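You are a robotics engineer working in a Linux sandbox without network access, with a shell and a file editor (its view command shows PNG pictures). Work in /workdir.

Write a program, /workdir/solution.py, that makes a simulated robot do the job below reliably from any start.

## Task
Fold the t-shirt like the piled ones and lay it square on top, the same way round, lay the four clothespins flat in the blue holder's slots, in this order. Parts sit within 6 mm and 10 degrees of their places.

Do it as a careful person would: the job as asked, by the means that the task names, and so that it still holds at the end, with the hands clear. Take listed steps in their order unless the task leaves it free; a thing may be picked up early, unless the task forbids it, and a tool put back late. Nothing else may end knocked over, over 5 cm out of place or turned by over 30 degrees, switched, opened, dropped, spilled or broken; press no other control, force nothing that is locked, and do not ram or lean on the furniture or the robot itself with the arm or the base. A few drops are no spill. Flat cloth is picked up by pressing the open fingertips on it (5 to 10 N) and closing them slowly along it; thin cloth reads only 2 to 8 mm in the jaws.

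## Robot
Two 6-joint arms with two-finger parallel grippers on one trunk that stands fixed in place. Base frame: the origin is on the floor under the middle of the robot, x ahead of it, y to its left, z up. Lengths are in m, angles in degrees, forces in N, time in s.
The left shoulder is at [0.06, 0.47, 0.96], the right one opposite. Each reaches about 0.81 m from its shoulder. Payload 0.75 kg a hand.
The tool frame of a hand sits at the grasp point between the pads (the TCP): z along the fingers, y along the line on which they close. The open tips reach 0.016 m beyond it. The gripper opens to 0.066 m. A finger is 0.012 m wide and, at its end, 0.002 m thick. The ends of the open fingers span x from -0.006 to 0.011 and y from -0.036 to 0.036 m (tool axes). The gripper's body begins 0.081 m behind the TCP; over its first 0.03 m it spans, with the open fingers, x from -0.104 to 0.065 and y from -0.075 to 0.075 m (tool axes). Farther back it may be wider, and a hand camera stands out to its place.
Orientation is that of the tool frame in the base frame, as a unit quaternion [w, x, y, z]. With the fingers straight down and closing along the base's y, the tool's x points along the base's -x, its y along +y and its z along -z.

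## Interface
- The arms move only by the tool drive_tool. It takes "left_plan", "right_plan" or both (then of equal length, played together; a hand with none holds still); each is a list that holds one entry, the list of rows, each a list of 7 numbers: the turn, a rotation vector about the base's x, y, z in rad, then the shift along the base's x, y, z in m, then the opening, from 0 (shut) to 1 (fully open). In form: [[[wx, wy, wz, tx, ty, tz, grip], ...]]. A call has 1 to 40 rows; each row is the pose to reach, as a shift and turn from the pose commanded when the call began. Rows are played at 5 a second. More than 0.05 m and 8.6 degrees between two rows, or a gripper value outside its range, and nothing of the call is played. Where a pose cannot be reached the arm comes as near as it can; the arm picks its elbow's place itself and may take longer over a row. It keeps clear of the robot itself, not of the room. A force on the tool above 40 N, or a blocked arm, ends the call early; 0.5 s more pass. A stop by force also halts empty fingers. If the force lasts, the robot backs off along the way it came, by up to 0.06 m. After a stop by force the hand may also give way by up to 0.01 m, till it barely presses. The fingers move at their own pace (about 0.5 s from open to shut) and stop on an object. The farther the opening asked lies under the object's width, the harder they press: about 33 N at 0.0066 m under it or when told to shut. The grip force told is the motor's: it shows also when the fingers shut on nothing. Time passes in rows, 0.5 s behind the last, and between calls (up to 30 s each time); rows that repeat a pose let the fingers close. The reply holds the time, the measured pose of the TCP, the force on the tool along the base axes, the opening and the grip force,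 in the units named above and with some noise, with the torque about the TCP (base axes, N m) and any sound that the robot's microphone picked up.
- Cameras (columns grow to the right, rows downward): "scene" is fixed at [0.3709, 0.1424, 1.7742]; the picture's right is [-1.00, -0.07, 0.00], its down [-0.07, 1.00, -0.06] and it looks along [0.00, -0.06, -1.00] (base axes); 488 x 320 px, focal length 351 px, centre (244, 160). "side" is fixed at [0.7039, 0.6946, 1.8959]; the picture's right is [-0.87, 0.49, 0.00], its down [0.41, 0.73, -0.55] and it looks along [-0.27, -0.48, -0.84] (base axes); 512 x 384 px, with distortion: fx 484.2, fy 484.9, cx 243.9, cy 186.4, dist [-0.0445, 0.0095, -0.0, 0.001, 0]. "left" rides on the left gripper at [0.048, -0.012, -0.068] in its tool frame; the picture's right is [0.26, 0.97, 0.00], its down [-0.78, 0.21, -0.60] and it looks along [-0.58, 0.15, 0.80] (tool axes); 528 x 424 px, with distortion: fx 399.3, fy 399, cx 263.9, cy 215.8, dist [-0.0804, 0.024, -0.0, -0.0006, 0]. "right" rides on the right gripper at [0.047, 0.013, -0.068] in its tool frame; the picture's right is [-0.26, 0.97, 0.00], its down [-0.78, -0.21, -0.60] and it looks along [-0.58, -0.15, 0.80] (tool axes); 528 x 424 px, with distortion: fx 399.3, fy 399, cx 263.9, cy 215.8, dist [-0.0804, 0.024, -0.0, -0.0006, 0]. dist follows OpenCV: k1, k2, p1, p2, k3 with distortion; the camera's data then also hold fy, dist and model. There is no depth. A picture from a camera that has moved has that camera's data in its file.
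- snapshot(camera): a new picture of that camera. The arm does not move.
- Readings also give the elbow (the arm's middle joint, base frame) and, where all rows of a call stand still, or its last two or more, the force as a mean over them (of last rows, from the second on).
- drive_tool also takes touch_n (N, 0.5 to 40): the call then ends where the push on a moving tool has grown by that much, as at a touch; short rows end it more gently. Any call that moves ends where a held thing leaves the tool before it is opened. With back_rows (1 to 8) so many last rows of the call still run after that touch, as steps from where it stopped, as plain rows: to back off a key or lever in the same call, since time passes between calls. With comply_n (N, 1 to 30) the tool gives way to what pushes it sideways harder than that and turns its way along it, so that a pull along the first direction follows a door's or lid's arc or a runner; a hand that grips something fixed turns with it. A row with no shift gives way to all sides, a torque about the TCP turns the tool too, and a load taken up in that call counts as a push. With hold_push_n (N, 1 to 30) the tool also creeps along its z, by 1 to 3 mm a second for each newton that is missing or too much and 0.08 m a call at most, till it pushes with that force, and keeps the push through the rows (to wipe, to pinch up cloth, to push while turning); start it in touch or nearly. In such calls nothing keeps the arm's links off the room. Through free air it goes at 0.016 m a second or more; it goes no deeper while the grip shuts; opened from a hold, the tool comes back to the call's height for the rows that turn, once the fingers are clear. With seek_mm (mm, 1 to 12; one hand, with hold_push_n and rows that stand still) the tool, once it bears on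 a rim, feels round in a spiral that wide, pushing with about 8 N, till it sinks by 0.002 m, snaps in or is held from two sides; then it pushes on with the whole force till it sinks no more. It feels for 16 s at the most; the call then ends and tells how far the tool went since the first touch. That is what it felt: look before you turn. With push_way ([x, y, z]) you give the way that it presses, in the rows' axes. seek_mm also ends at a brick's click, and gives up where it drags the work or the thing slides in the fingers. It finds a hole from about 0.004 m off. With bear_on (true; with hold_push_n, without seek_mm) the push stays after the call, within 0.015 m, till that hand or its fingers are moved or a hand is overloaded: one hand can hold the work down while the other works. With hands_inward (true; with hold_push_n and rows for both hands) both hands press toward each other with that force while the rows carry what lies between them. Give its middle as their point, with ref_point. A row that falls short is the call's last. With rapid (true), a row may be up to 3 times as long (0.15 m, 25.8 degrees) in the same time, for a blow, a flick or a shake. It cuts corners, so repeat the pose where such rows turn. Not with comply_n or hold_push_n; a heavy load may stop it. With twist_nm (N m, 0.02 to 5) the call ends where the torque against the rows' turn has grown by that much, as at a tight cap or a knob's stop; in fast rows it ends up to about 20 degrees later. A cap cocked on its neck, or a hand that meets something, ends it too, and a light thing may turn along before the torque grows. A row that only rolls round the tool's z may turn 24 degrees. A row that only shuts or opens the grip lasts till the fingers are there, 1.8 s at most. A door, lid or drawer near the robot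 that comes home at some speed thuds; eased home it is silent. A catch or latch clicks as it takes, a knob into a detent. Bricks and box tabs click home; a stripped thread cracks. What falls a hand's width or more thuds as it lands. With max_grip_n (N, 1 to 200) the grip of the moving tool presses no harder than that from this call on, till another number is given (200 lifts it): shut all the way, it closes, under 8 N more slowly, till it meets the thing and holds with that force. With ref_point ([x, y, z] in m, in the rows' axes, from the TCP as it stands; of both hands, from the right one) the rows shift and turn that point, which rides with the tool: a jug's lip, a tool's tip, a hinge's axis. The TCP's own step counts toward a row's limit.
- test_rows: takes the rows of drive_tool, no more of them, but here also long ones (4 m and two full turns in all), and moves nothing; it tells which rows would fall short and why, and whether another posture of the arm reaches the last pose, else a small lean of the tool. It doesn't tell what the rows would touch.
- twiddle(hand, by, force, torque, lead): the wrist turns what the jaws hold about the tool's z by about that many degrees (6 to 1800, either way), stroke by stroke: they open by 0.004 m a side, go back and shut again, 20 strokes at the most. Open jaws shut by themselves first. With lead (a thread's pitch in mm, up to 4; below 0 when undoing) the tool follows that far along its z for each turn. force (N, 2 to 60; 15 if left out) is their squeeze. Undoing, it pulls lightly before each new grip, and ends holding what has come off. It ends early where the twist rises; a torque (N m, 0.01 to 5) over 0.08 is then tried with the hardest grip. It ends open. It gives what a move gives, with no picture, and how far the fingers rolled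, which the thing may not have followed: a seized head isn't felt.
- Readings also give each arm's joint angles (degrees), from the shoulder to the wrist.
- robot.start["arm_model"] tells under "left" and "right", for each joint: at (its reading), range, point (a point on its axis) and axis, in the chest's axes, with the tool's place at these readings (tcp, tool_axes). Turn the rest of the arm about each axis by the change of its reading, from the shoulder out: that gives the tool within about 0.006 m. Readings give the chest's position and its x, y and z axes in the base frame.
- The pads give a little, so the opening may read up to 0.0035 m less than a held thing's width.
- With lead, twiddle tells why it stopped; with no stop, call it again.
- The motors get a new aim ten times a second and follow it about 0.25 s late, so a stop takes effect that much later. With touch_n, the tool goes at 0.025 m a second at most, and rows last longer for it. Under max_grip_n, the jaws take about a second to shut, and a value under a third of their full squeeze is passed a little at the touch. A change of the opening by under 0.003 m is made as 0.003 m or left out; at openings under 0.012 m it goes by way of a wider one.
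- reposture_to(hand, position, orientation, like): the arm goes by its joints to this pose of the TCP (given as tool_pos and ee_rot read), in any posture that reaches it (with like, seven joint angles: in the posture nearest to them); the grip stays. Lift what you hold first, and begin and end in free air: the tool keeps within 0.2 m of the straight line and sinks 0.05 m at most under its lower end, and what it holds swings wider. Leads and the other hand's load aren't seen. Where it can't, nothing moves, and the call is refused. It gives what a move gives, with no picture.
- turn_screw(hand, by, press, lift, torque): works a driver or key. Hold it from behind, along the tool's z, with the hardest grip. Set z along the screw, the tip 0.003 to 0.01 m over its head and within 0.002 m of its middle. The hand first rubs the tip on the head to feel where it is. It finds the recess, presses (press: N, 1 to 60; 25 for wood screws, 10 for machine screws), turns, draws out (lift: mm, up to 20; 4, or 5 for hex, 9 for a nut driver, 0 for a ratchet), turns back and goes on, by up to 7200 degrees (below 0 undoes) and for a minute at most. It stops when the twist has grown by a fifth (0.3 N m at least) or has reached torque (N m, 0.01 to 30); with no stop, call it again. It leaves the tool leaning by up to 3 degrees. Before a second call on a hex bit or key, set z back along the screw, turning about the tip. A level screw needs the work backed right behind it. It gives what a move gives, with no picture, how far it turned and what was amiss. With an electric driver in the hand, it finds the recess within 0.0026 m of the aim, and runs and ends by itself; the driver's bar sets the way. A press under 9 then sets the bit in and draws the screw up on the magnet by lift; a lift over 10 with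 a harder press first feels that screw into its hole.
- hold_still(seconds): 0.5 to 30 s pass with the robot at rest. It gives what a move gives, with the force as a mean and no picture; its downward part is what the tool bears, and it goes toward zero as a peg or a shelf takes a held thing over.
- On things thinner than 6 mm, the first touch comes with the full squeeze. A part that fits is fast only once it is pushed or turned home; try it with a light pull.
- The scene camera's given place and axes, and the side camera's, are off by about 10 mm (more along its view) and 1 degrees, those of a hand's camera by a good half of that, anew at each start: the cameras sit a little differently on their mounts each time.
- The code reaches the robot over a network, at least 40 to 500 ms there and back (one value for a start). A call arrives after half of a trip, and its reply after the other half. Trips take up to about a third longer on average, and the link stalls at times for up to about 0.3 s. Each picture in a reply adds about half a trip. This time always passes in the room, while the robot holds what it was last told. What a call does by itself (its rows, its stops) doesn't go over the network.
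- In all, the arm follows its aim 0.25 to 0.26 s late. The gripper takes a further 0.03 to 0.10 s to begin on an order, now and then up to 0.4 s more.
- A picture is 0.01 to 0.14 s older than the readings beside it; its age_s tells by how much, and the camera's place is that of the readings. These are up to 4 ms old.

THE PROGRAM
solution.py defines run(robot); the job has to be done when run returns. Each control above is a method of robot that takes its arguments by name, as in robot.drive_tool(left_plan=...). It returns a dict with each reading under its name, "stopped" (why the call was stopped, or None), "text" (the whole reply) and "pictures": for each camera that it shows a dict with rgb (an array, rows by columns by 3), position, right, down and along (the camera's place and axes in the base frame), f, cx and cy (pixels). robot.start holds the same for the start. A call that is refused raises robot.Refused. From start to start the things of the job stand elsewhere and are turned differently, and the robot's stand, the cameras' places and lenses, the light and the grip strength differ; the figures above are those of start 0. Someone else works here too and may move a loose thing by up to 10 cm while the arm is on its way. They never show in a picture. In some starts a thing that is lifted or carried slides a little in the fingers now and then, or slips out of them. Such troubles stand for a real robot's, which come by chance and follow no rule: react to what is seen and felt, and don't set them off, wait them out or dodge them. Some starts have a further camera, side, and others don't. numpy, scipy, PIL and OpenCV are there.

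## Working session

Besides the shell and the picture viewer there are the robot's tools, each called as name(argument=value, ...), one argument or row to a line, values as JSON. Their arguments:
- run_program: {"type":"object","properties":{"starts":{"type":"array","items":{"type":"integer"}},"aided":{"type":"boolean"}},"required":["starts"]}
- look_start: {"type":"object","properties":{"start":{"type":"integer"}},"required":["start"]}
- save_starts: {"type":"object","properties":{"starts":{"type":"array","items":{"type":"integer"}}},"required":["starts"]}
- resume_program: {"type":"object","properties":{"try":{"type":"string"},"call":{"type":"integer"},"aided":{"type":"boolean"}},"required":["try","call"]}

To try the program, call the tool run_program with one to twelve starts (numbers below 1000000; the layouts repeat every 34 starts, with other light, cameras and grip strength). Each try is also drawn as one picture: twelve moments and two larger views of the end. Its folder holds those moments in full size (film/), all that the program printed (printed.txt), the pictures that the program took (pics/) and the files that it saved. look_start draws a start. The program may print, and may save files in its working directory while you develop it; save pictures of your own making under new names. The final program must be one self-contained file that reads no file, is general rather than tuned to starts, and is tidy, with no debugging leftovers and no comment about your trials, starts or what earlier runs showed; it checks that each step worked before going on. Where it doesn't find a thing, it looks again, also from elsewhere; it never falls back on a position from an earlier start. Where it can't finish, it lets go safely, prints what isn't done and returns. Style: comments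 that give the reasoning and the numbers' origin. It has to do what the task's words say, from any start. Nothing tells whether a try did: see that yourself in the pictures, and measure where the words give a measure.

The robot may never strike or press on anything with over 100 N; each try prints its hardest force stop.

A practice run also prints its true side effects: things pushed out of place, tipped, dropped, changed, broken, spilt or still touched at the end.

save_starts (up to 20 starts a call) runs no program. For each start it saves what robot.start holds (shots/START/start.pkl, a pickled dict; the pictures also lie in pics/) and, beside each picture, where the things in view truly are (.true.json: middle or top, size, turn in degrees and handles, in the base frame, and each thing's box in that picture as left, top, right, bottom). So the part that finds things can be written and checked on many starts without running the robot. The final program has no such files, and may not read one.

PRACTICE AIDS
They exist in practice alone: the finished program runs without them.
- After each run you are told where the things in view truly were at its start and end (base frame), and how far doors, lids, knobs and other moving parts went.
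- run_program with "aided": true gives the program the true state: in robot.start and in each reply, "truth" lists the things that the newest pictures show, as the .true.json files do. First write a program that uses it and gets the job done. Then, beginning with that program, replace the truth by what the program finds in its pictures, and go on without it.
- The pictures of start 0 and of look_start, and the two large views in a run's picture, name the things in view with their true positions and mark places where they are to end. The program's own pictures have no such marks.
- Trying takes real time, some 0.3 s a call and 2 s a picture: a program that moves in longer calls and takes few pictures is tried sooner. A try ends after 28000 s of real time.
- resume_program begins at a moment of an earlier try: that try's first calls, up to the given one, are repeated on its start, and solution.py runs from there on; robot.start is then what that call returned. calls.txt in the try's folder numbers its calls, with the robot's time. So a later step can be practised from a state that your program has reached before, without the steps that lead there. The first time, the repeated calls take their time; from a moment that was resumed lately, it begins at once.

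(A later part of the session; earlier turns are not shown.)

```bash
cd /workdir && cat dev/f6_survey.py dev/f7_cloth.py
```

```text
# ---------------------------------------------------------------- the survey

# Views of the flat shirt as (u, v, distance, yaw, lean). They differ widely in the wrist's three
# angles, which is what tells the joints' offsets apart.
SHIRT_VIEWS = {
    "left": [(0.2, 0, 0.42, -15, -10), (0.25, 0.1, 0.3, -60, 0), (0.1, -0.05, 0.3, -90, -20),
             (0.3, -0.17, 0.25, -20, 20), (0.28, 0.1, 0.3, 60, 0), (0.02, 0.12, 0.2, 80, -10)],
    "right": [(0.2, -0.1, 0.45, 45, 10), (0.3, -0.2, 0.3, 40, 25), (0.2, -0.1, 0.45, 80, 10),
              (0.05, -0.12, 0.3, 130, 0), (0.02, -0.16, 0.2, 50, 0)]}

# Views that between them cover the table on the shirt's right, as (u, v, yaw).
TABLE_VIEWS = [(0.02, -0.3, 10), (0.3, -0.45, 20), (0.02, -0.48, 0), (0.2, -0.28, 40), (0.25, -0.55, -10),
               (0.05, -0.4, 90), (0.15, -0.55, 90), (0.2, -0.4, -40), (0.1, -0.12, 60), (-0.08, -0.36, 45)]


def survey_shirt(robot, left, right):
    """Find the flat shirt and calibrate both arms on it. Returns its frame."""
    right.park()
    left.park()
    pictures = [Picture(robot.snapshot(camera="scene")["pictures"]["scene"])]
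    for spot in ([0.45, 0.3], [0.5, 0.0], [0.65, 0.45], None):
        if shirt := find_shirt(pictures):
            break
        if spot is None:
            raise Unfinished("no flat shirt found")
        pictures.append(left.view(np.array([*spot, TABLE]), 0.45, -30, 0))
    pictures = []
    for arm in (right, left):
        pictures += [arm.view(shirt(u, v), *how) for u, v, *how in SHIRT_VIEWS[arm.side]]
        arm.park()
    shirt, misses = calibrate([left, right], pictures, shirt)
    if np.median(misses) > 0.008:      # a good fit leaves about 0.002 rad
        raise Unfinished("the shirt's outline does not fit the pictures")
    return shirt


def scan(right, shirt):
    """Look at the table from one place after another. Yields all pictures so far after each."""
    pictures = []
    for u, v, yaw in TABLE_VIEWS:
        right.rise(0.14)
        pictures.append(right.view(shirt(u, v), 0.4, yaw, -8))
        yield pictures


def pins_in(pictures):
    """All pins that the pictures show, each as the newest picture has it."""
    pins = []
    for picture in pictures[::-1]:
        if not hasattr(picture, "pins"):
            picture.pins = find_pins(picture, picture.on_plane([[264, 170]], TABLE)[0], 0.32)
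        pins += [pin for pin in picture.pins if not nearest(pins, pin.origin, 0.018)]
    return pins


def measure_pile(right, pile):
    """The pile's frame from two views of it. The edges that face away from the camera show best."""
    right.rise(0.14)
    pictures = [right.view(pile(-0.04, 0, PILE_TOP), 0.36, pile.yaw + yaw, -20) for yaw in (0, 75)]
    return fit_outline(pictures, "cloth", pile, PILE, [PILE_RIM], gate=0.04)


def survey_table(right, shirt):
    """The frames of the pile, the holder and the pins."""
    pile = holder = None
    for pictures in scan(right, shirt):
        pile, holder = pile or find_pile(pictures, shirt), find_holder(pictures)
        if pile and holder and len(pins_in(pictures)) >= 4:
            break
    if not pile or not holder:
        raise Unfinished("the pile or the holder was not found")
    return measure_pile(right, pile), holder, pins_in(pictures)
# ---------------------------------------------------------------- handling cloth

# A kind of pinch: how wide the jaws come down, how far they tilt so that the outer finger is on the
# table when the inner one is on the cloth, how thick that is, and how far the hand moves in as they
# shut, so that the inner finger does not drag the top layer out.
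Pinch = namedtuple("Pinch", "gap tilt thickness sweep")
CUFF_PINCH = Pinch(0.028, 6, 0.003, 0.001)
HEM_PINCH = Pinch(0.032, 8, 0.008, 0.005)
BUNDLE_PINCH = Pinch(0.042, 16, 0.022, 0.014)
OUTSIDE = 0.008                        # the outer finger comes down this far off the cloth
TRIES = 4


def pressing(force):
    return {"hold_push_n": force, "push_way": [0, 0, -1]}


def holds_cloth(arm):
    return 0.001 < arm.gap < 0.016


def pinch_pose(arm, edge, inward, yaw, kind, lean):
    """The jaws across an edge. For reach they lean along it, which keeps both fingertips down."""
    spot = edge + unit(inward) * (kind.gap / 2 - OUTSIDE)
    along = arm.easy_yaw(spot, yaw)
    return arm.first_reachable([(spot, tipped(more, along) @ tool_axes(yaw, kind.tilt, inward))
                                for more in range(lean, 41)])


def hover(arm, edge, inward, yaw, kind, lean=0):
    """Come to a place from which the camera sees the edge just ahead of the fingertips."""
    spot, R = pinch_pose(arm, edge, inward, yaw, kind, lean)
    arm.rise(0.07)
    arm.travel(spot - R[:, 2] * 0.1 + UP * 0.02, R, kind.gap / FULL_GAP)
    arm.move([(spot - R[:, 2] * 0.07, R)])


def pinch(arm, edge, inward, yaw, kind, lean=0):
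    """From the hover, pinch up the cloth's edge near a point. True if it is held."""
    seen = arm.look().cloth_edge(edge, inward, max(kind.thickness / 2, RIM))
    spot, R = pinch_pose(arm, edge if seen is None else seen, inward, yaw, kind, lean)
    arm.lower(spot, R, [kind.thickness + 0.03, kind.thickness + 0.012, kind.thickness / 3 + 0.006])
    shutting = [[0, 0, 0, *unit(inward) * kind.sweep * share, arm.grip * (1 - share)]
                for share in (0, 0, 0, 0.2, 0.4, 0.6, 0.8, 1, 1)]
    if not arm.send(shutting, **pressing(6)) or arm.gap > 0.01:
        arm.set_gap(0)
    return holds_cloth(arm)


def carry(arms, stations, pace=0.7):
    """Take held cloth through stations, each a list of the arms' poses. False if it slipped out."""
    for _ in range(4):
        move(dict(zip(arms, zip(*stations))), pace=pace)
        if not all(map(holds_cloth, arms)):
            return False
        if all(np.linalg.norm(arm.tip - tip) < 0.02 for arm, (tip, _) in zip(arms, stations[-1])):
            break
        # The call ended early with the cloth still in hand: go on from the nearest station.
        at = np.argmin([np.linalg.norm(poses[0][0] - arms[0].tip) for poses in stations])
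        stations = stations[min(at + 1, len(stations) - 1):]
    return True


def let_go(ways, gap):
    """Open the jaws with the lower finger staying put, then draw each hand out along its way and up."""
    move({arm: [(arm.tip + UP * abs(arm.axes[2, 1]) * (gap - arm.gap) / 2, arm.axes)] for arm in ways}, gap / FULL_GAP)
    for arm in ways:
        if arm.gap < gap - 0.005:
            arm.set_gap(gap)
    move({arm: [arm.reaching(arm.tip + way * out + UP * up, arm.axes) for out, up in ((1, 0.009), (1.5, 0.07))]
          for arm, way in ways.items()}, pace=0.5)


def flip_over(arm, end, R_end):
    """Take the held edge over in a low arc to lie upside down at `end`. A high arc would drag the lower layer."""
    start, R = arm.tip, arm.axes
    height = apart(start, end) / 4
    return carry([arm], [[arm.reaching(start + (end - start) * (1 - np.cos(a)) / 2 + UP * height * np.sin(a),
                                       blend(R, R_end, a / np.pi))] for a in np.linspace(0, np.pi, 13)[1:]], 1.0)


def slide(arm, stations, thickness, push=4):
    """Press the open fingertips on the cloth at the first frame and take it through the others.

    The fingers grip the cloth better than the table does, so a light push is enough.
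    """
    lean = next((lean for lean in range(41)
                 if all(arm.spare(at.origin, tool_axes(at.yaw, lean)) > 0.02 for at in stations)), 40)
    first, R = stations[0], tool_axes(stations[0].yaw, lean)
    arm.rise(0.1)
    arm.travel(first(0, 0, 0.1), R, 1.0)
    arm.lower(first.origin, R, [thickness + 0.03, thickness])
    arm.send([[0] * 6 + [1]] * 6, **pressing(push))
    offset, way = arm.tip - first.origin, []
    for a, b in zip(stations, stations[1:]):
        steps = int(max(apart(a.origin, b.origin) / 0.024, abs(b.yaw - a.yaw) / 6)) + 1
        way += [(a.origin + (b.origin - a.origin) * share + offset, tool_axes(a.yaw + (b.yaw - a.yaw) * share, lean))
                for share in np.linspace(0, 1, steps + 1)[1:]]
    arm.move(way, **pressing(push))
    arm.rise(0.08)


# ---------------------------------------------------------------- folding the shirt

CREASE = 0.093                         # the side creases lie half the pile's width from the middle line
NAPE = np.array([0.434, 0.0])
CUFF, CUFF_YAW = np.array([0.296, 0.2325]), 32     # the middle of the left cuff's edge, and that edge's heading
HALF_FOLDED = np.array([*SHIRT[SHIRT[:, 1] < CREASE], (0.424, CREASE), (0.0, CREASE)])
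STRIP = mirrored([(0.0, 0.088), (0.424, 0.096), (0.438, 0.067), (0.449, 0.054), (0.436, 0.026), (0.434, 0.0)])
HEM_LIFT, HEM_ADVANCE = 0.255, 0.21
SKEW = 15
GRIP_U = 0.06                          # the finished shirt is held this far ahead of its middle, at the shoulders


class Folding:
    """The shirt lies face down with its collar far; the piled ones lie face up with their collars far.

    So its sides and then its hem are folded onto its back, the bundle is turned round on the table, and
    two hands flip it end over end onto the pile. Only the left arm reaches the flat shirt and only the
    right one the pile's far end, so the cloth is slid to where the next step can reach it.
    """

    def __init__(self, left, right, shirt, pile, holder):
        self.left, self.right, self.shirt, self.pile, self.holder = left, right, shirt, pile, holder
        self.hands = [left, right]
        # The table ends 0.04 m before the hem, and the trunk keeps the hands beyond x = 0.26.
        self.near = max(0.31, min(shirt(0, v)[0] for v in (-0.166, 0.166)))
        self.strip_place = Frame(self.near, max(0.155, max(pile(u, v)[1] for u, v in PILE) + CREASE + 0.02), 0)
        # Turned a little to the left, the bundle leaves the left wrist room to roll through the flip.
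        self.flip_place = self.strip_place.shifted(0.12, 0, 180 + 12)

    def view(self, spot, distance, yaw, lean=-15):
        self.left.rise(0.1)
        return self.left.view(spot, distance, yaw, lean).without(self.pile, PILE, PILE_TOP)

    def measure(self, frame, polygon, height, spots, **how):
        """Fit an outline near a frame to views of some spots in it."""
        pictures = [self.view(frame(*spot), 0.38, frame.yaw % 180 - 180 * (frame.yaw % 180 > 90) - 10) for spot in spots]
        middle = (polygon.min(0) + polygon.max(0)) / 2
        fitted = fit_outline(pictures, "cloth", frame.shifted(*middle), polygon - middle, [height], gate=0.08, **how)
        return fitted, pictures

    def fold_side(self, shirt, side):
        """Fold a sleeve (side 1: the left one, -1: the right) onto the back; the shirt's side follows it."""
        left, cuff = self.left, CUFF * [1, side]
        for _ in range(TRIES):
            picture = self.view(shirt(*cuff), 0.22, shirt.yaw + side * CUFF_YAW, 0)
            seen = fit_outline([picture], "cloth", shirt.shifted(*cuff), SHIRT - cuff, [RIM], gate=0.04, reach=0.085)
            grip = seen.origin, seen.yaw + side * (CUFF_YAW - 90), seen.yaw + side * CUFF_YAW, CUFF_PINCH
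            hover(left, *grip)
            if pinch(left, *grip):
                break
            left.set_gap(CUFF_PINCH.gap)
        else:
            raise Unfinished("a cuff could not be pinched")
        # The cuff's mirror image in the crease, but 0.04 m nearer the collar: that pulls the hem's corner over too.
        end = shirt(cuff[0] + V["du"], side * (2 * CREASE - CUFF[1] + 0.02), 0.022 - 0.004 * side)
        self.lay_over(end, shirt.yaw + side * (90 - CUFF_YAW), side)
        self.tuck_side(shirt, side)

    def lay_over(self, end, pointing, side):
        """Flip the held edge over and let it go, the fingers pointing along the cloth that trails from them."""
        flip_over(self.left, end, tool_axes(pointing - side * 90, 45, pointing))
        let_go({self.left: unit(pointing) * -0.025}, 0.015)

    def tuck_side(self, shirt, side):
        """Fold in the hem's corner if it has stayed outside the crease."""
        for _ in range(TRIES):
            picture = self.view(shirt(0.07, side * 0.09), 0.36, shirt.yaw)
            rim = shirt.local(picture.on_plane(picture.rim("cloth"), TABLE + 0.006)) * [1, side]
            rim = rim[(abs(rim[:, 0] - 0.05) < 0.1) & (rim[:, 1] > CREASE + 0.02) & (rim[:, 1] < 0.22)]
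            if len(rim) < 20:
                return
            u, v = rim[rim[:, 1].argmax()]
            grip = shirt(u + 0.008, side * (v - 0.004)), shirt.yaw - side * 90, shirt.yaw, CUFF_PINCH
            hover(self.left, *grip)
            if pinch(self.left, *grip):
                # The flap lies taut when the corner is at its mirror image in the crease.
                self.lay_over(shirt(0.012, side * (2 * CREASE - SHIRT[-1, 1] + 0.005), 0.02), shirt.yaw + side * 90, side)
            else:
                self.left.set_gap(CUFF_PINCH.gap)

    def bring_in_right_cuff(self, shirt):
        """Slide the half-folded shirt left till its right cuff is in reach and clear of the pile."""
        def awkward(frame):
            cuff = frame(CUFF[0], -CUFF[1])
            return self.left.distance(cuff) > 0.665 or signed_distance(self.pile.local([cuff]), PILE)[0] < 0.07

        shift = next((shift for shift in np.arange(0, 0.16, 0.01) if not awkward(shirt.shifted(0, shift))), 0.16)
        if shift > 0.015:
            slide(self.left, [shirt.shifted(0.22, 0.06 + v, -90) for v in (0, shift)], 0.012)
            shirt = shirt.shifted(0, shift)
        fitted, _ = self.measure(shirt, HALF_FOLDED, RIM, [(0.07, -0.07), (0.28, -0.1)])
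        return fitted.shifted(*-(HALF_FOLDED.min(0) + HALF_FOLDED.max(0)) / 2)

    def strip_ends(self, strip):
        """Frames at the hem and at the nape of the folded strip, which may be bent."""
        whole, pictures = self.measure(strip, STRIP, 0.007, [(0.05, 0), (0.3, 0)])
        strip = whole.shifted(-STRIP[:, 0].max() / 2, 0)
        return [fit_outline(pictures, "cloth", strip.shifted(*end), STRIP - end, [0.007], gate=0.04, reach=0.17,
                            stretch=(0, stretch)) for end, stretch in ((np.zeros(2), 0.15), (NAPE, 0.05))]

    def bring_in_strip(self, strip):
        """Slide the strip to where both hands reach its hem. Returns the frames of its ends."""
        for _ in range(TRIES):
            slide(self.left, [at.shifted(V["press_u"], 0, -90) for at in (strip, self.strip_place)], 0.012, 6)
            hem, nape = self.strip_ends(self.strip_place)
            if self.right.distance(hem(0, -0.07)) < 0.71 and apart(hem.origin, self.strip_place.origin) < 0.06:
                break
            strip = frame_at(hem.origin, heading_of(nape.origin - hem.origin))
        return hem, nape

    def take_hold(self, grips):
        """Pinch with both hands. `grips` gives each arm's arguments for a pinch."""
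        for arm, grip in grips.items():
            hover(arm, *grip)
        for arm, grip in grips.items():
            for _ in range(TRIES):
                if pinch(arm, *grip):
                    break
                arm.set_gap(grip[3].gap)
                hover(arm, *grip)
            else:
                raise Unfinished("the shirt could not be pinched with both hands")

    def fold_hem(self, hem, nape):
        """Fold the hem up to the collar. Returns about where the bundle then lies."""
        half = hem.outline[0, 1] * -1 - V["inset"]
        self.take_hold({arm: (hem(0, side * half), hem.yaw, hem.yaw - side * 90, HEM_PINCH, 35)
                        for arm, side in zip(self.hands, (1, -1))})
        held = frame_at((self.left.tip + self.right.tip) / 2, hem.yaw)
        half = apart(self.left.tip, self.right.tip) / 2 + V["pull"]
        # Lifting the hem draws the collar in by as much, which brings it within the right arm's reach.
        top = nape.shifted(-NAPE[0], 0)
        while top.origin[0] > max(0.29, self.near - 0.07) and self.right.distance(top(HEM_ADVANCE, -half)) > 0.72:
            top = top.shifted(-0.005, 0)
        self.carry_hem(held, top, half)
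        let_go({arm: top.u * V["sweep"] for arm in self.hands}, 0.025)
        self.right.park()
        return top.shifted(HEM_ADVANCE - 0.055, 0)

    def carry_hem(self, held, top, half):
        def poses(frame, u, height):
            return [arm.reaching(frame(u, side * half, height), tool_axes(frame.yaw - side * 90, 35))
                    for arm, side in zip(self.hands, (1, -1))]

        shares = np.linspace(0, 1, 13)[1:]
        rise = [poses(between(held, top, share), 0, 0.012 + (HEM_LIFT - 0.012) * share) for share in shares]
        ramp = [poses(top, HEM_ADVANCE * share, 0.03 + (HEM_LIFT - 0.03) * (1 - share ** V["power"])) for share in shares]
        ok = carry(self.hands, rise)
        mark(self, "top", top)
        if not ok or not carry(self.hands, ramp):
            raise Unfinished("the hem slipped out of the fingers")
        mark(self, "down", top)

    def measure_bundle(self, bundle):
        spots = [(-0.04 * np.sign(np.cos(np.radians(bundle.yaw))), 0)]
        return self.measure(bundle, PILE, 0.012, spots, stretch=(0.1, 0.1))

    def turn_round(self, bundle):
        """Turn the bundle on the table till its open end faces the robot. Returns its frame."""
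        goal = self.flip_place
        for _ in range(TRIES):
            bundle, _ = self.measure_bundle(bundle)
            swing = wrap(goal.yaw - bundle.yaw - 90) + 90
            if abs(swing) < 12 and apart(bundle.origin, goal.origin) < 0.025:
                break
            start = frame_at(bundle.origin, -45 - swing / 2)
            swing *= 1.07                                      # the cloth slips by about this much under the fingers
            way = [start, frame_at(goal.origin, start.yaw + swing)]
            if abs(swing) > 45:        # its corners swing wide: keep them from the table's edge and from the pins
                way[1:1] = [frame_at(goal.origin + [0.02, 0.06, 0], start.yaw + swing * share) for share in (0.05, 0.95)]
            slide(self.left, way, 0.02, 8)
            bundle = goal
        self.left.park()
        return bundle

    def laying_place(self):
        """The place nearest the pile's own where both hands reach its far end, clear of the holder and the bundle."""
        home = self.pile
        places = home.grid(0.26, 0.01).reshape(-1, 3)
        cost = np.linalg.norm(places - home.origin, axis=1)
        for arm, side in zip(self.hands, (1, -1)):
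            grips = places + home(GRIP_U, side * 0.07) - home.origin
            cost += 10 * np.maximum(np.linalg.norm((grips - SHOULDER[arm.side])[:, :2], axis=1) - V["reach"], 0)
        for frame, polygon in ((self.holder, HOLDER), (self.flip_place, PILE)):
            # The places of the pile's middle at which the two would touch.
            touching = hull([frame(*a) - home(*b) + home.origin for a in polygon for b in PILE])
            cost += 10 * np.maximum(0.02 - signed_distance(places[:, :2], touching), 0)
        return frame_at(places[cost.argmin()], home.yaw)

    def move_pile(self, goal, height):
        """Slide the pile to a place by a press on its top, as near its middle as the arm reaches."""
        right = self.right
        for _ in range(TRIES):
            self.pile = measure_pile(right, self.pile)
            if apart(goal.origin, self.pile.origin) < 0.02:
                return
            yaw = right.away((self.pile.origin + goal.origin) / 2)
            beyond = max(right.distance(goal.origin), right.distance(self.pile.origin), 0.71) - 0.71
            slide(right, [frame_at(at.origin, yaw).shifted(-beyond, 0) for at in (self.pile, goal)], height, V["pile_push"])
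            self.pile = frame_at(goal.origin, self.pile.yaw)

    def corner_pose(self, arm, frame, u, half, height, roll, lean):
        """A hand on a side of the bundle, rolled to follow a flip of `roll` degrees away from the robot."""
        side = -MIRROR[arm.side]
        return arm.reaching(frame(u, side * half, height),
                            tool_axes(frame.yaw + 180 + side * max(roll, SKEW), lean, frame.yaw - side * 65))

    def lay_on_pile(self, bundle):
        """Take the bundle by its shoulders, hang it, and lay it face up on the pile."""
        self.right.park()
        bundle, pictures = self.measure_bundle(bundle)
        length = np.ptp(bundle.outline[:, 0])
        nape = fit_outline(pictures, "cloth", bundle.shifted(bundle.outline[:, 0].max() - 0.015, 0), STRIP - NAPE,
                           [0.006], reach=0.12, stretch=(0, 0.05))
        shoulders = nape.shifted(-V["back"], 0, 180)
        kind = Pinch(*V["kind"])
        self.take_hold({arm: (shoulders(0, side * 0.096), shoulders.yaw - side * (90 - SKEW),
                              shoulders.yaw + 180 + side * SKEW, kind) for arm, side in zip(self.hands, (1, -1))})
        held = frame_at((self.left.tip + self.right.tip) / 2, shoulders.yaw)
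        half = apart(self.left.tip, self.right.tip) / 2 + V["spread"]
        behind = -nape.local(held.origin)[0] + 0.015           # from the collar's points to the grips
        self.carry_bundle(held, half, length - behind, length / 2 - behind)

    def carry_bundle(self, held, half, drop, end):
        def poses(*how):
            return [self.corner_pose(arm, *how) for arm in self.hands]

        shares = np.linspace(0, 1, 13)[1:]
        hung, touch = held.shifted(0.06, 0), self.pile.shifted(end - drop - V["short"], 0)
        stations = [poses(held, 0.06 * share, half, 0.025 + 0.235 * share, 90 * share, 22 + 16 * share)
                    for share in shares]
        stations += [poses(between(hung, touch, share), 0, half, 0.26, 90, 38) for share in shares[2::3]]
        ok = carry(self.hands, stations)
        mark(self, "hung", self.pile)
        low = PILE_TOP + V["low"]
        stations = [poses(touch, (drop + V["short"]) * share, half, low + (PILE_TOP + drop - low) * (1 - share ** V["lay"]),
                          90 + 90 * share ** 1.5, 38 + 7 * share) for share in [0, *shares]]
        if not ok or not carry(self.hands, stations):
            raise Unfinished("the shirt slipped out of the fingers")
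        mark(self, "laid", self.pile)
        let_go({arm: self.pile.v * side * V["out"] for arm, side in zip(self.hands, (1, -1))}, 0.035)
        self.left.park()

    def work_areas(self):
        """Convex polygons that the cloth and the pile will sweep."""
        strip = [self.strip_place(u, v) for u in (-0.06, 0.46) for v in (-0.125, 0.2)]
        bundle = [self.flip_place(u, v) for u in (-0.12, 0.12) for v in (-0.11, 0.11)]
        way = [frame(u, v) for frame in (self.laying_place(), self.pile) for u in (-0.135, 0.11) for v in (-0.1, 0.1)]
        return [hull(strip), hull(bundle), hull(way)]
```

```bash
cd /workdir && cat dev/f8_pins.py dev/dbg.py dev/vars.py dev/y4.py dev/y3.py dev/y5.py; cat build.py; cat off.py
```

```text
# ---------------------------------------------------------------- pins

PIN_GRIP = 0.006                       # fingertips over a pin's underside: they hold its upper two thirds
PIN_OPENING = 0.034                    # 9 mm to spare on either side of a pin


class Pins:
    """The right arm's work on the clothespins."""

    def __init__(self, right, shirt, holder, loose):
        self.right, self.shirt, self.holder = right, shirt, holder
        self.loose = loose             # where pins outside the holder were last seen

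    def pose(self, point, yaw):
        """Fingers down and closing across a pin."""
        return self.right.reaching(point, tool_axes(self.right.easy_yaw(point, yaw)))

    def holds(self):
        return 0.007 < self.right.gap < 0.024

    def pick(self, pin, height=0.0):
        """Lift the pin at or near a frame. Returns its middle in the tool frame, or None."""
        right = self.right
        self.loose = [other for other in self.loose if other is not pin]
        for distance in (0.2, 0.17, 0.17):
            right.rise(0.07)
            picture = right.view(pin(0, 0, height), distance, right.easy_yaw(pin.origin, pin.yaw), -5)
            seen = nearest(find_pins(picture, pin.origin, 0.09, height), pin.origin, 0.03)
            if not seen:
                return None
            shift, pin = apart(seen.origin, pin.origin), seen
            if shift < 0.012:
                break
        tip, R = self.pose(pin(0, 0, height + PIN_GRIP), pin.yaw)
        right.move([(tip + UP * 0.05, R)], PIN_OPENING / FULL_GAP)
        right.lower(tip, R, [0.028, 0.014, 0.005, 0.0])
        right.set_gap(0, max_grip_n=15)
        middle = right.axes.T @ (pin(0, 0, height) - right.tip) * [1, 0, 1]    # the jaws centre it between them
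        right.rise(height + 0.045)
        if self.holds():
            return middle
        right.set_gap(PIN_OPENING)

    def put(self, middle, place, floor):
        """Lay the held pin at a frame, on a floor this high over the table."""
        right, R = self.right, self.pose(place.origin, place.yaw)[1]
        tip = place(0, 0, floor) - R @ middle
        right.travel(tip + UP * 0.04, R)
        right.lower(tip, R, [0.025, 0.015, 0.008, 0.002])
        for _ in range(3):
            right.set_gap(0.027)
            if right.gap > 0.024:
                break
        right.move([(right.tip + UP * height, R) for height in (0.02, 0.07)], pace=0.5)

    def search(self, count):
        """Look over the table till this many loose pins are known."""
        for pictures in scan(self.right, self.shirt):
            self.holder = find_holder(pictures) or self.holder
            self.loose = [pin for pin in pins_in(pictures) if self.off_holder(pin) > 0]
            if len(self.loose) >= count:
                return

    def off_holder(self, pin):
        return signed_distance(self.holder.local([pin.origin]), HOLDER)[0]

    def clear_away(self, areas, pile):
        """Move the pins that lie in some areas to free table near the holder."""
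        def clearance(pin, polygons, half=0.042):
            ends = np.array([pin(u, 0)[:2] for u in (-half, 0, half)])
            return min(signed_distance(ends, polygon).min() for polygon in polygons)

        def outline(frame, polygon):
            return hull([frame(u, v) for u, v in polygon])

        # Whatever lies between things that stand on the table is table too.
        table = hull([frame(u, v) for frame, polygon in [(self.shirt, SHIRT), (self.holder, HOLDER), (pile, PILE)]
                      + [(pin, PIN) for pin in self.loose] for u, v in polygon])
        for _ in range(8):
            pin = min(self.loose, key=lambda pin: clearance(pin, areas), default=None)
            if not pin or clearance(pin, areas) > 0.0:
                return
            taken = [outline(self.holder, HOLDER), outline(pile, PILE), outline(self.shirt, SHIRT)]
            taken += [outline(other, PIN) for other in self.loose if other is not pin]
            spots = [frame_at(point, yaw) for point in self.holder.grid(0.24, 0.012).reshape(-1, 3) for yaw in (0, 90)
                     if point[0] > 0.26 and signed_distance(point[None, :2], table)[0] < 0]
            spots = [spot for spot in spots if clearance(spot, taken, 0.026) > 0.026]      # room for the fingers
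            spot = max(spots, key=lambda spot: min(clearance(spot, areas), 0.05) - apart(spot.origin, pin.origin) / 20,
                       default=pin)
            if clearance(spot, areas) < clearance(pin, areas) + 0.01:
                return
            middle = self.pick(pin)
            if middle is not None:
                self.put(middle, spot, 0.0)
                self.loose += find_pins(self.right.view(spot.origin, 0.2, spot.yaw, -5), spot.origin, 0.06)[:1]
            if len(self.loose) < 4:
                self.search(4)

    def check_holder(self):
        """Look at the holder. Returns its slots without a pin seated, and the pins that lie on it unseated."""
        right = self.right
        for _ in range(3):
            right.rise(0.07)
            yaw = right.easy_yaw(self.holder.origin, self.holder.yaw + 90)
            picture = right.view(self.holder.origin - unit(yaw) * 0.012, 0.27, yaw)
            seen = find_holder([picture])
            if not seen:
                self.search(4)
                continue
            shift, self.holder = apart(seen.origin, self.holder.origin), seen
            if shift < 0.015:
                break
        pins, free = find_pins(picture, self.holder.origin, 0.11, SLOT_FLOOR), []
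        for slot in slots_of(self.holder):
            pin = nearest(pins, slot.origin, 0.0065)
            if pin and abs(wrap(pin.yaw - slot.yaw, 180)) < 6:
                pins.remove(pin)
            else:
                free.append(slot)
        return free, [pin for pin in pins if self.off_holder(pin) < 0.005]

    def fill_holder(self):
        for _ in range(14):
            free, astray = self.check_holder()
            mark(self, "holder", self.holder)
            if not free:
                return
            if not astray and not self.loose:
                self.search(len(free))
            if astray:
                pin = astray[0]
                middle = self.pick(pin, SLOT_FLOOR + 0.003)
            elif self.loose:
                pin = min(self.loose, key=self.off_holder)
                middle = self.pick(pin)
            else:
                continue
            if middle is not None:
                self.put(middle, nearest(free, pin.origin, 1.0) if astray else free[0], SLOT_FLOOR)
        raise Unfinished("not all clothespins lie in the holder's slots")
import pickle, time, traceback
LOG = open('log.txt', 'w')
np.set_printoptions(suppress=True, linewidth=170, precision=4)
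def log(*a): print(*a, file=LOG, flush=True)
TRUTH = [None]; COUNT = [0]; JOINTS = []
def thing(name):
    return [t for t in TRUTH[0] or [] if t['name'] == name]
def true_frame(truth):
    sh = [t for t in truth if t['name'] == 'orange t-shirt'][0]
    oc = np.array(sh['own_corners']); o = (oc[0] + oc[1]) / 2
    return Frame(o[0], o[1], heading_of(np.array(sh['neck']) - o))
def err(a, b, per=360):
    return None if a is None or b is None else (*(b.local(a.origin) * 1000).round(1).tolist(), round(wrap(a.yaw - b.yaw, per), 1))
def tf(t): return Frame(*t['centre'][:2], t['yaw'])
def report(S, tag):
    sh = thing('orange t-shirt')
    if not sh: return
    sh = sh[0]
    log('>>', tag, [tuple(int(round(1000 * x)) for x in [*S.local(np.array(p)), p[2] - TABLE]) for p in sh['own_corners'] + [sh['neck']]], sh['lies_open'], round((sh['top_z'] - TABLE) * 1000))
def keep(p, tag, at=None):
    pic = dict(rgb=p.rgb, f=p.K[0, 0], fy=p.K[1, 1], cx=p.K[0, 2], cy=p.K[1, 2], dist=p.dist, position=p.place, right=p.axes[:, 0], down=p.axes[:, 1], along=p.axes[:, 2])
    pickle.dump(dict(pic=pic, truth=TRUTH[0], at=at, extra={k: v for k, v in vars(p).items() if k not in ('rgb', 'kinds', 'pins')}), open(f'{tag}.pkl', 'wb'))
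    return p
def fixed(robot, cam, tag):
    if cam not in robot.start['pictures']: cam = 'scene'
    r = robot.snapshot(camera=cam); TRUTH[0] = r.get('truth'); return keep(Picture(r['pictures'][cam]), tag)
def show(arm, tag, S=None):
    r = arm.reading; tip = arm.tip
    if S is not None: tip = np.r_[S.local(tip), tip[2] - TABLE]
    log(f"{tag} t={r['clock']} {arm.side[0]} tip={(tip*1000).round(1)} z={arm.axes[:,2].round(2)} q={np.degrees(arm.joints).round()} F={arm.force} gap={arm.gap} {(r.get('stopped') or '')[:70]}")
STAGE = ['s']
def stage(name): STAGE[0] = name; COUNT[0] = 0; log('==', name)
_look = Arm.look
def look(self):
    p = _look(self); TRUTH[0] = self.reading.get('truth'); tag = f'{STAGE[0]}{COUNT[0]}'; COUNT[0] += 1
    log('  pic', tag, self.side); return keep(p, tag, p.on_plane([[264, 130]], TABLE)[0])
Arm.look = look
_move = move
def move(ways, *a, **k):
    before = {arm: (arm.joints, arm.slack.copy(), arm.tip) for arm in ways}
    ok = _move(ways, *a, **k)
    for arm, way in ways.items():
        miss = np.linalg.norm(arm.tip - way[-1][0]); text = arm.reading['text'].split('\n')
        goal = inverse(arm.side, *way[-1], arm.joints + arm.offsets) - arm.offsets
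        JOINTS.append(dict(side=arm.side, q0=before[arm][0], s0=before[arm][1], goal=goal, q=arm.joints, s=arm.slack.copy(), n=len(way), opt=k, ok=ok, d=way[-1][0] - before[arm][2], miss=arm.tip - way[-1][0], F=arm.force))
        if miss > 0.02 or not ok: log('   SHORT', arm.side, round(miss, 3), way[-1][0].round(3), (arm.reading['stopped'] or '')[:90], [l[:5] + l[55:170] for l in text if 'short' in l][:1])
    return ok
def guarded(job):
    def run(robot):
        try: job(robot)
        except Exception as e: log(traceback.format_exc()); print('ERR', repr(e)[:200])
        pickle.dump(JOINTS, open('joints.pkl', 'wb'))
    return run
V = dict(du=0.043, pull=0.002, sweep=0.022, power=1.4, press_u=0.215, inset=0.015, reach=0.74, pile_push=7, back=0.035, kind=(0.054, 19, 0.022, 0.018), spread=0.003, short=0.02, low=0.03, lay=1.4, out=0.03)
VARIANTS = {2: dict(pile_push=10), 7: dict(kind=(0.046, 17, 0.022, 0.015)), 9: dict(back=0.045), 4: dict(inset=0.02, pile_push=5), 8: dict(lay=1.1), 30: dict(kind=(0.06, 20, 0.022, 0.02)), 24: dict(spread=0.008), 18: dict(out=0.02, low=0.024), 25: dict(lay=1.9, pile_push=12), 14: dict(short=0.0)}
MAP = []
def mark(job, tag, F):
    robot = job.right.robot
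    if tag == 'holder':
        HT = thing('blue holder')
        if HT: HT = tf(HT[0]); log('holder', err(F, HT, 180), [(err(tf(t), HT.shifted(0, 0, 90), 180), t['centre'][2]) for t in thing('clothespin') if apart(t['centre'], HT.origin) < 0.08])
        return
    fixed(robot, 'side', tag); report(F, tag)
    if not thing('orange t-shirt'): fixed(robot, 'scene', tag + 's'); report(F, tag)
    show(job.left, tag, F); show(job.right, tag, F)
_pinch = pinch
def pinch(arm, edge, inward, *a):
    ok = _pinch(arm, edge, inward, *a); show(arm, f'pinch {ok}', frame_at(edge, inward)); return ok
_edge = Picture.cloth_edge
def cloth_edge(self, near, inward, h):
    e = _edge(self, near, inward, h); log('  edge', None if e is None else round(1000 * frame_at(near, inward).local(e)[0], 1)); return e
Picture.cloth_edge = cloth_edge
_fit = fit_outline
def fit_outline(ps, kind, frame, polygon, *a, **k):
    f = _fit(ps, kind, frame, polygon, *a, **k); log('  fit', kind, err(f, frame), (np.ptp(f.outline, axis=0) * 1000).round(), round(f.support, 2), f.origin[:2].round(3), round(f.yaw, 1)); return f
_pick = Pins.pick
def pick(self, pin, *a):
    m = _pick(self, pin, *a); log('pick', pin.origin[:2].round(3), m if m is None else (m * 1000).round(1), self.right.gap); return m
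Pins.pick = pick
def true_pile():
    t = thing('folded orange t-shirt'); return tf(max(t, key=lambda t: t['centre'][2])).shifted(0, 0, 90) if t else None
@guarded
def run(robot):
    V.update(VARIANTS.get(start_id(robot), {})); log(V)
    rd = dict(robot.start); L, R = Arm(robot, 'left', rd), Arm(robot, 'right', rd); T = true_frame(robot.start['truth'])
    stage('C'); S = survey_shirt(robot, L, R); log('shirt', err(S, T), np.degrees(L.offsets).round(1), np.degrees(R.offsets).round(1))
    stage('S'); P, H, pins = survey_table(R, S); log('pile', err(P, true_pile(), 180), P.yaw, len(pins))
    F, K = Folding(L, R, S, P, H), Pins(R, S, H, pins)
    stage('K'); K.clear_away(F.work_areas(), P); R.park(); R.send([[0] * 6 + [1]], max_grip_n=200)
    try:
        stage('L'); F.fold_side(S, 1); report(S, 'left')
        stage('D'); S1 = F.bring_in_right_cuff(S); report(S1, 'drag')
        stage('R'); F.fold_side(S1, -1); report(S1, 'right')
        stage('H'); B = F.fold_hem(*F.bring_in_strip(S1))
        stage('T'); B = F.turn_round(B)
        stage('M'); G = F.laying_place(); F.move_pile(G, PILE_TOP); log('pile', err(F.pile, G), err(F.pile, true_pile(), 180))
        stage('Y'); F.lay_on_pile(B)
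        stage('E'); F.move_pile(P, PILE_TOP + 0.02)
        report(F.pile, 'end'); log('pile', err(true_pile(), P, 180))
    except Unfinished as e:
        log('UNFINISHED', e); print(e)
        for a in (L, R): a.set_gap(0.04); a.park()
V = dict(du=0.042, pull=0.002, sweep=0.015, power=1.4, PULL=-52, over=(0.0, -0.008))
VARIANTS = {2: dict(power=1.8), 7: dict(pull=0.006), 9: dict(du=0.046), 4: dict(PULL=-60), 8: dict(PULL=-45, power=1.1), 30: dict(du=0.038, pull=0.005), 24: dict(sweep=0.025), 18: dict(power=2.2)}
MAP = []
def mark(job, tag, F):
    robot = job.right.robot
    if tag == 'holder':
        HT = thing('blue holder')
        if HT: HT = tf(HT[0]); log('holder', err(F, HT, 180), [(err(tf(t), HT.shifted(0, 0, 90), 180), t['centre'][2]) for t in thing('clothespin') if apart(t['centre'], HT.origin) < 0.08])
        return
    fixed(robot, 'side', tag); report(F, tag)
    if not thing('orange t-shirt'): fixed(robot, 'scene', tag + 's'); report(F, tag)
    show(job.left, tag, F); show(job.right, tag, F)
_pinch = pinch
def pinch(arm, edge, inward, *a):
    ok = _pinch(arm, edge, inward, *a); show(arm, f'pinch {ok}', frame_at(edge, inward)); return ok
_edge = Picture.cloth_edge
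def cloth_edge(self, near, inward, h):
    e = _edge(self, near, inward, h); log('  edge', None if e is None else round(1000 * frame_at(near, inward).local(e)[0], 1)); return e
Picture.cloth_edge = cloth_edge
_fit = fit_outline
def fit_outline(ps, kind, frame, polygon, *a, **k):
    f = _fit(ps, kind, frame, polygon, *a, **k); log('  fit', kind, err(f, frame), (np.ptp(f.outline, axis=0) * 1000).round(), round(f.support, 2), f.origin[:2].round(3), round(f.yaw, 1)); return f
_pick = Pins.pick
def pick(self, pin, *a):
    m = _pick(self, pin, *a); log('pick', pin.origin[:2].round(3), m if m is None else (m * 1000).round(1), self.right.gap); return m
Pins.pick = pick
def true_pile():
    t = thing('folded orange t-shirt'); return tf(max(t, key=lambda t: t['centre'][2])).shifted(0, 0, 90) if t else None
@guarded
def run(robot):
    V.update(VARIANTS.get(start_id(robot), {})); log(V)
    rd = dict(robot.start); L, R = Arm(robot, 'left', rd), Arm(robot, 'right', rd); T = true_frame(robot.start['truth'])
    stage('C'); S = survey_shirt(robot, L, R); log('shirt', err(S, T), np.degrees(L.offsets).round(1), np.degrees(R.offsets).round(1))
    stage('S'); P, H, pins = survey_table(R, S); log('pile', err(P, true_pile(), 180), P.yaw, len(pins))
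    F, K = Folding(L, R, S, P), Pins(R, S, H, pins)
    stage('K'); K.clear_away(F.work_areas(), P); R.park(); R.send([[0] * 6 + [1]], max_grip_n=200)
    try:
        stage('L'); F.fold_side(S, 1); report(S, 'left')
        stage('D'); S1 = F.bring_in_right_cuff(S); report(S1, 'drag')
        stage('R'); F.fold_side(S1, -1); report(S1, 'right')
        stage('H'); G = F.bring_in_strip(S1); B = F.fold_hem(G)
        stage('T'); B = F.turn_round(B)
        stage('Y'); F.lay_on_pile(B)
        stage('E'); R.rise(0.14)
        for yaw in (0, 75): R.view(P(-0.04, 0, PILE_TOP), 0.36, P.yaw + yaw, -20)
        report(P, 'end'); log('pile', err(true_pile(), P, 180))
    except Unfinished as e:
        log('UNFINISHED', e); print(e)
        for a in (L, R): a.set_gap(0.04); a.park()
    stage('P'); K.fill_holder(); R.park()
V = {}
def mark(*a): pass
def piles(R, P, tag):
    R.rise(0.14); R.view(P(-0.04, 0, PILE_TOP), 0.36, 20, -20)
    t = sorted(thing('folded orange t-shirt'), key=lambda t: -t['centre'][2]); f = [tf(x).shifted(0, 0, 90) for x in t]
    log('>>', tag, 'top vs goal', err(f[0], P, 180), 'low vs top', err(f[1], f[0], 180) if len(f) > 1 else None)
    return frame_at(f[0].origin, P.yaw + wrap(f[0].yaw - P.yaw, 180))
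@guarded
def run(robot):
    rd = dict(robot.start); L, R = Arm(robot, 'left', rd), Arm(robot, 'right', rd)
    push = {2: 6, 3: 4, 8: 10, 25: 15}[start_id(robot)]
    stage('C'); S = survey_shirt(robot, L, R)
    P = tf(max([t for t in robot.start['truth'] if t['name'] == 'folded orange t-shirt'], key=lambda t: t['centre'][2])).shifted(0, 0, 90); P.yaw = wrap(P.yaw)
    stage('M'); P0 = P = piles(R, P, 'start')
    G = Frame(0.57, -0.2, P.yaw); y = R.away(P.origin)
    slide(R, [frame_at(P.origin, y), frame_at(G.origin, y)], PILE_TOP, push); P = piles(R, G, 'drawn')
    G = frame_at(P.origin, P.yaw - 150)
    slide(R, [frame_at(P.origin, 100), frame_at(P.origin, -50)], PILE_TOP, push); P = piles(R, G, 'turned')
    G = frame_at(P.origin, P.yaw + 150)
    slide(R, [frame_at(P.origin, -50), frame_at(P.origin, 100)], PILE_TOP, push); P = piles(R, G, 'back')
    slide(R, [frame_at(P.origin, y), frame_at(P0.origin, y + P0.yaw - P.yaw)], PILE_TOP, push); P = piles(R, P0, 'home')
"""build.py part... : joins dev parts into solution.py ('f' = all final parts); start_id maps saved starts"""
import sys,glob,pickle,os,json
ids=json.load(open('ids.json'))
for f in glob.glob('shots/*/start.pkl'):
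    s=int(f.split('/')[1])
    if s not in ids.values():
        ids['%.4f_%.4f_%.4f'%tuple(pickle.load(open(f,'rb'))['pictures']['scene']['position'])]=s
json.dump(ids,open('ids.json','w'))
files=[]
for p in sys.argv[1:]: files+=sorted(glob.glob('dev/f[0-9]*.py')) if p=='f' else sorted(glob.glob(f'dev/f[{p[1:]}]_*.py')) if p[0]=='f' else [f'dev/{p}.py']
src=''.join(open(f).read().rstrip('\n')+'\n\n\n' for f in files).rstrip('\n')+'\n'
if 'start_id(' in src:
    src+=f"\nIDS={ids}\ndef start_id(robot):\n    return IDS.get('%.4f_%.4f_%.4f'%tuple(robot.start['pictures']['scene']['position']),-1)\n"
compile(src,'solution.py','exec')
open('solution.py','w').write(src)
"""offline helpers: load saved hand pictures, recalibrate"""
import pickle,sys,glob,os,time
for f in sorted(glob.glob('dev/f[1-8]*.py')): exec(open(f).read())
np.set_printoptions(suppress=True,linewidth=170,precision=1,legacy='1.25')
from mont import mont
def load(run,s,pat):
    ps=[]
    for f in sorted(glob.glob(f'runs/{run}_start{s}/{pat}.pkl')):
        D=pickle.load(open(f,'rb')); p=Picture(D['pic']); vars(p).update({k:v for k,v in D['extra'].items() if k in('side','joints','gap','given_mount')}); p.tag=os.path.basename(f)[:-4]; p.truth=D['truth'] or []; ps.append(p)
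    return ps
def tf(t): return Frame(*t['centre'][:2],t['yaw'])
def err(a,b,per=360): return None if a is None or b is None else (*(b.local(a.origin)*1000).round().astype(int).tolist(),round(float(wrap(a.yaw-b.yaw,per)),1))
def true_frame(truth):
    sh=[t for t in truth if t['name']=='orange t-shirt'][0]; oc=np.array(sh['own_corners']); o=(oc[0]+oc[1])/2
    return Frame(o[0],o[1],heading_of(np.array(sh['neck'])-o))
def things(p,name): return sorted([t for t in p.truth if t['name']==name],key=lambda t:-t['centre'][2])
def recal(run,s):
    ps=load(run,s,'C*'); rd={'left_finger_gap':.06,'right_finger_gap':.06}; L,R=Arm(None,'left',rd),Arm(None,'right',rd); T=true_frame(ps[0].truth)
    S,m=calibrate([L,R],ps,T.shifted(0.02,0.05,1)); return L,R,S,T,m

def placed(arms,ps):
    for p in ps:
        a=[x for x in arms if x.side==p.side][0]; p.place,p.axes=a.camera_at(p.joints); p.hidden=finger_mask(p,a.mount,p.gap)
    return ps
def masks(p):
    k=p.kinds; m=np.stack([k['wood']*255,k['table']*120+k['cloth']*135,k['holder']*255],-1).astype(np.uint8); m[p.hidden]=p.rgb[p.hidden]//2+70; return m
```

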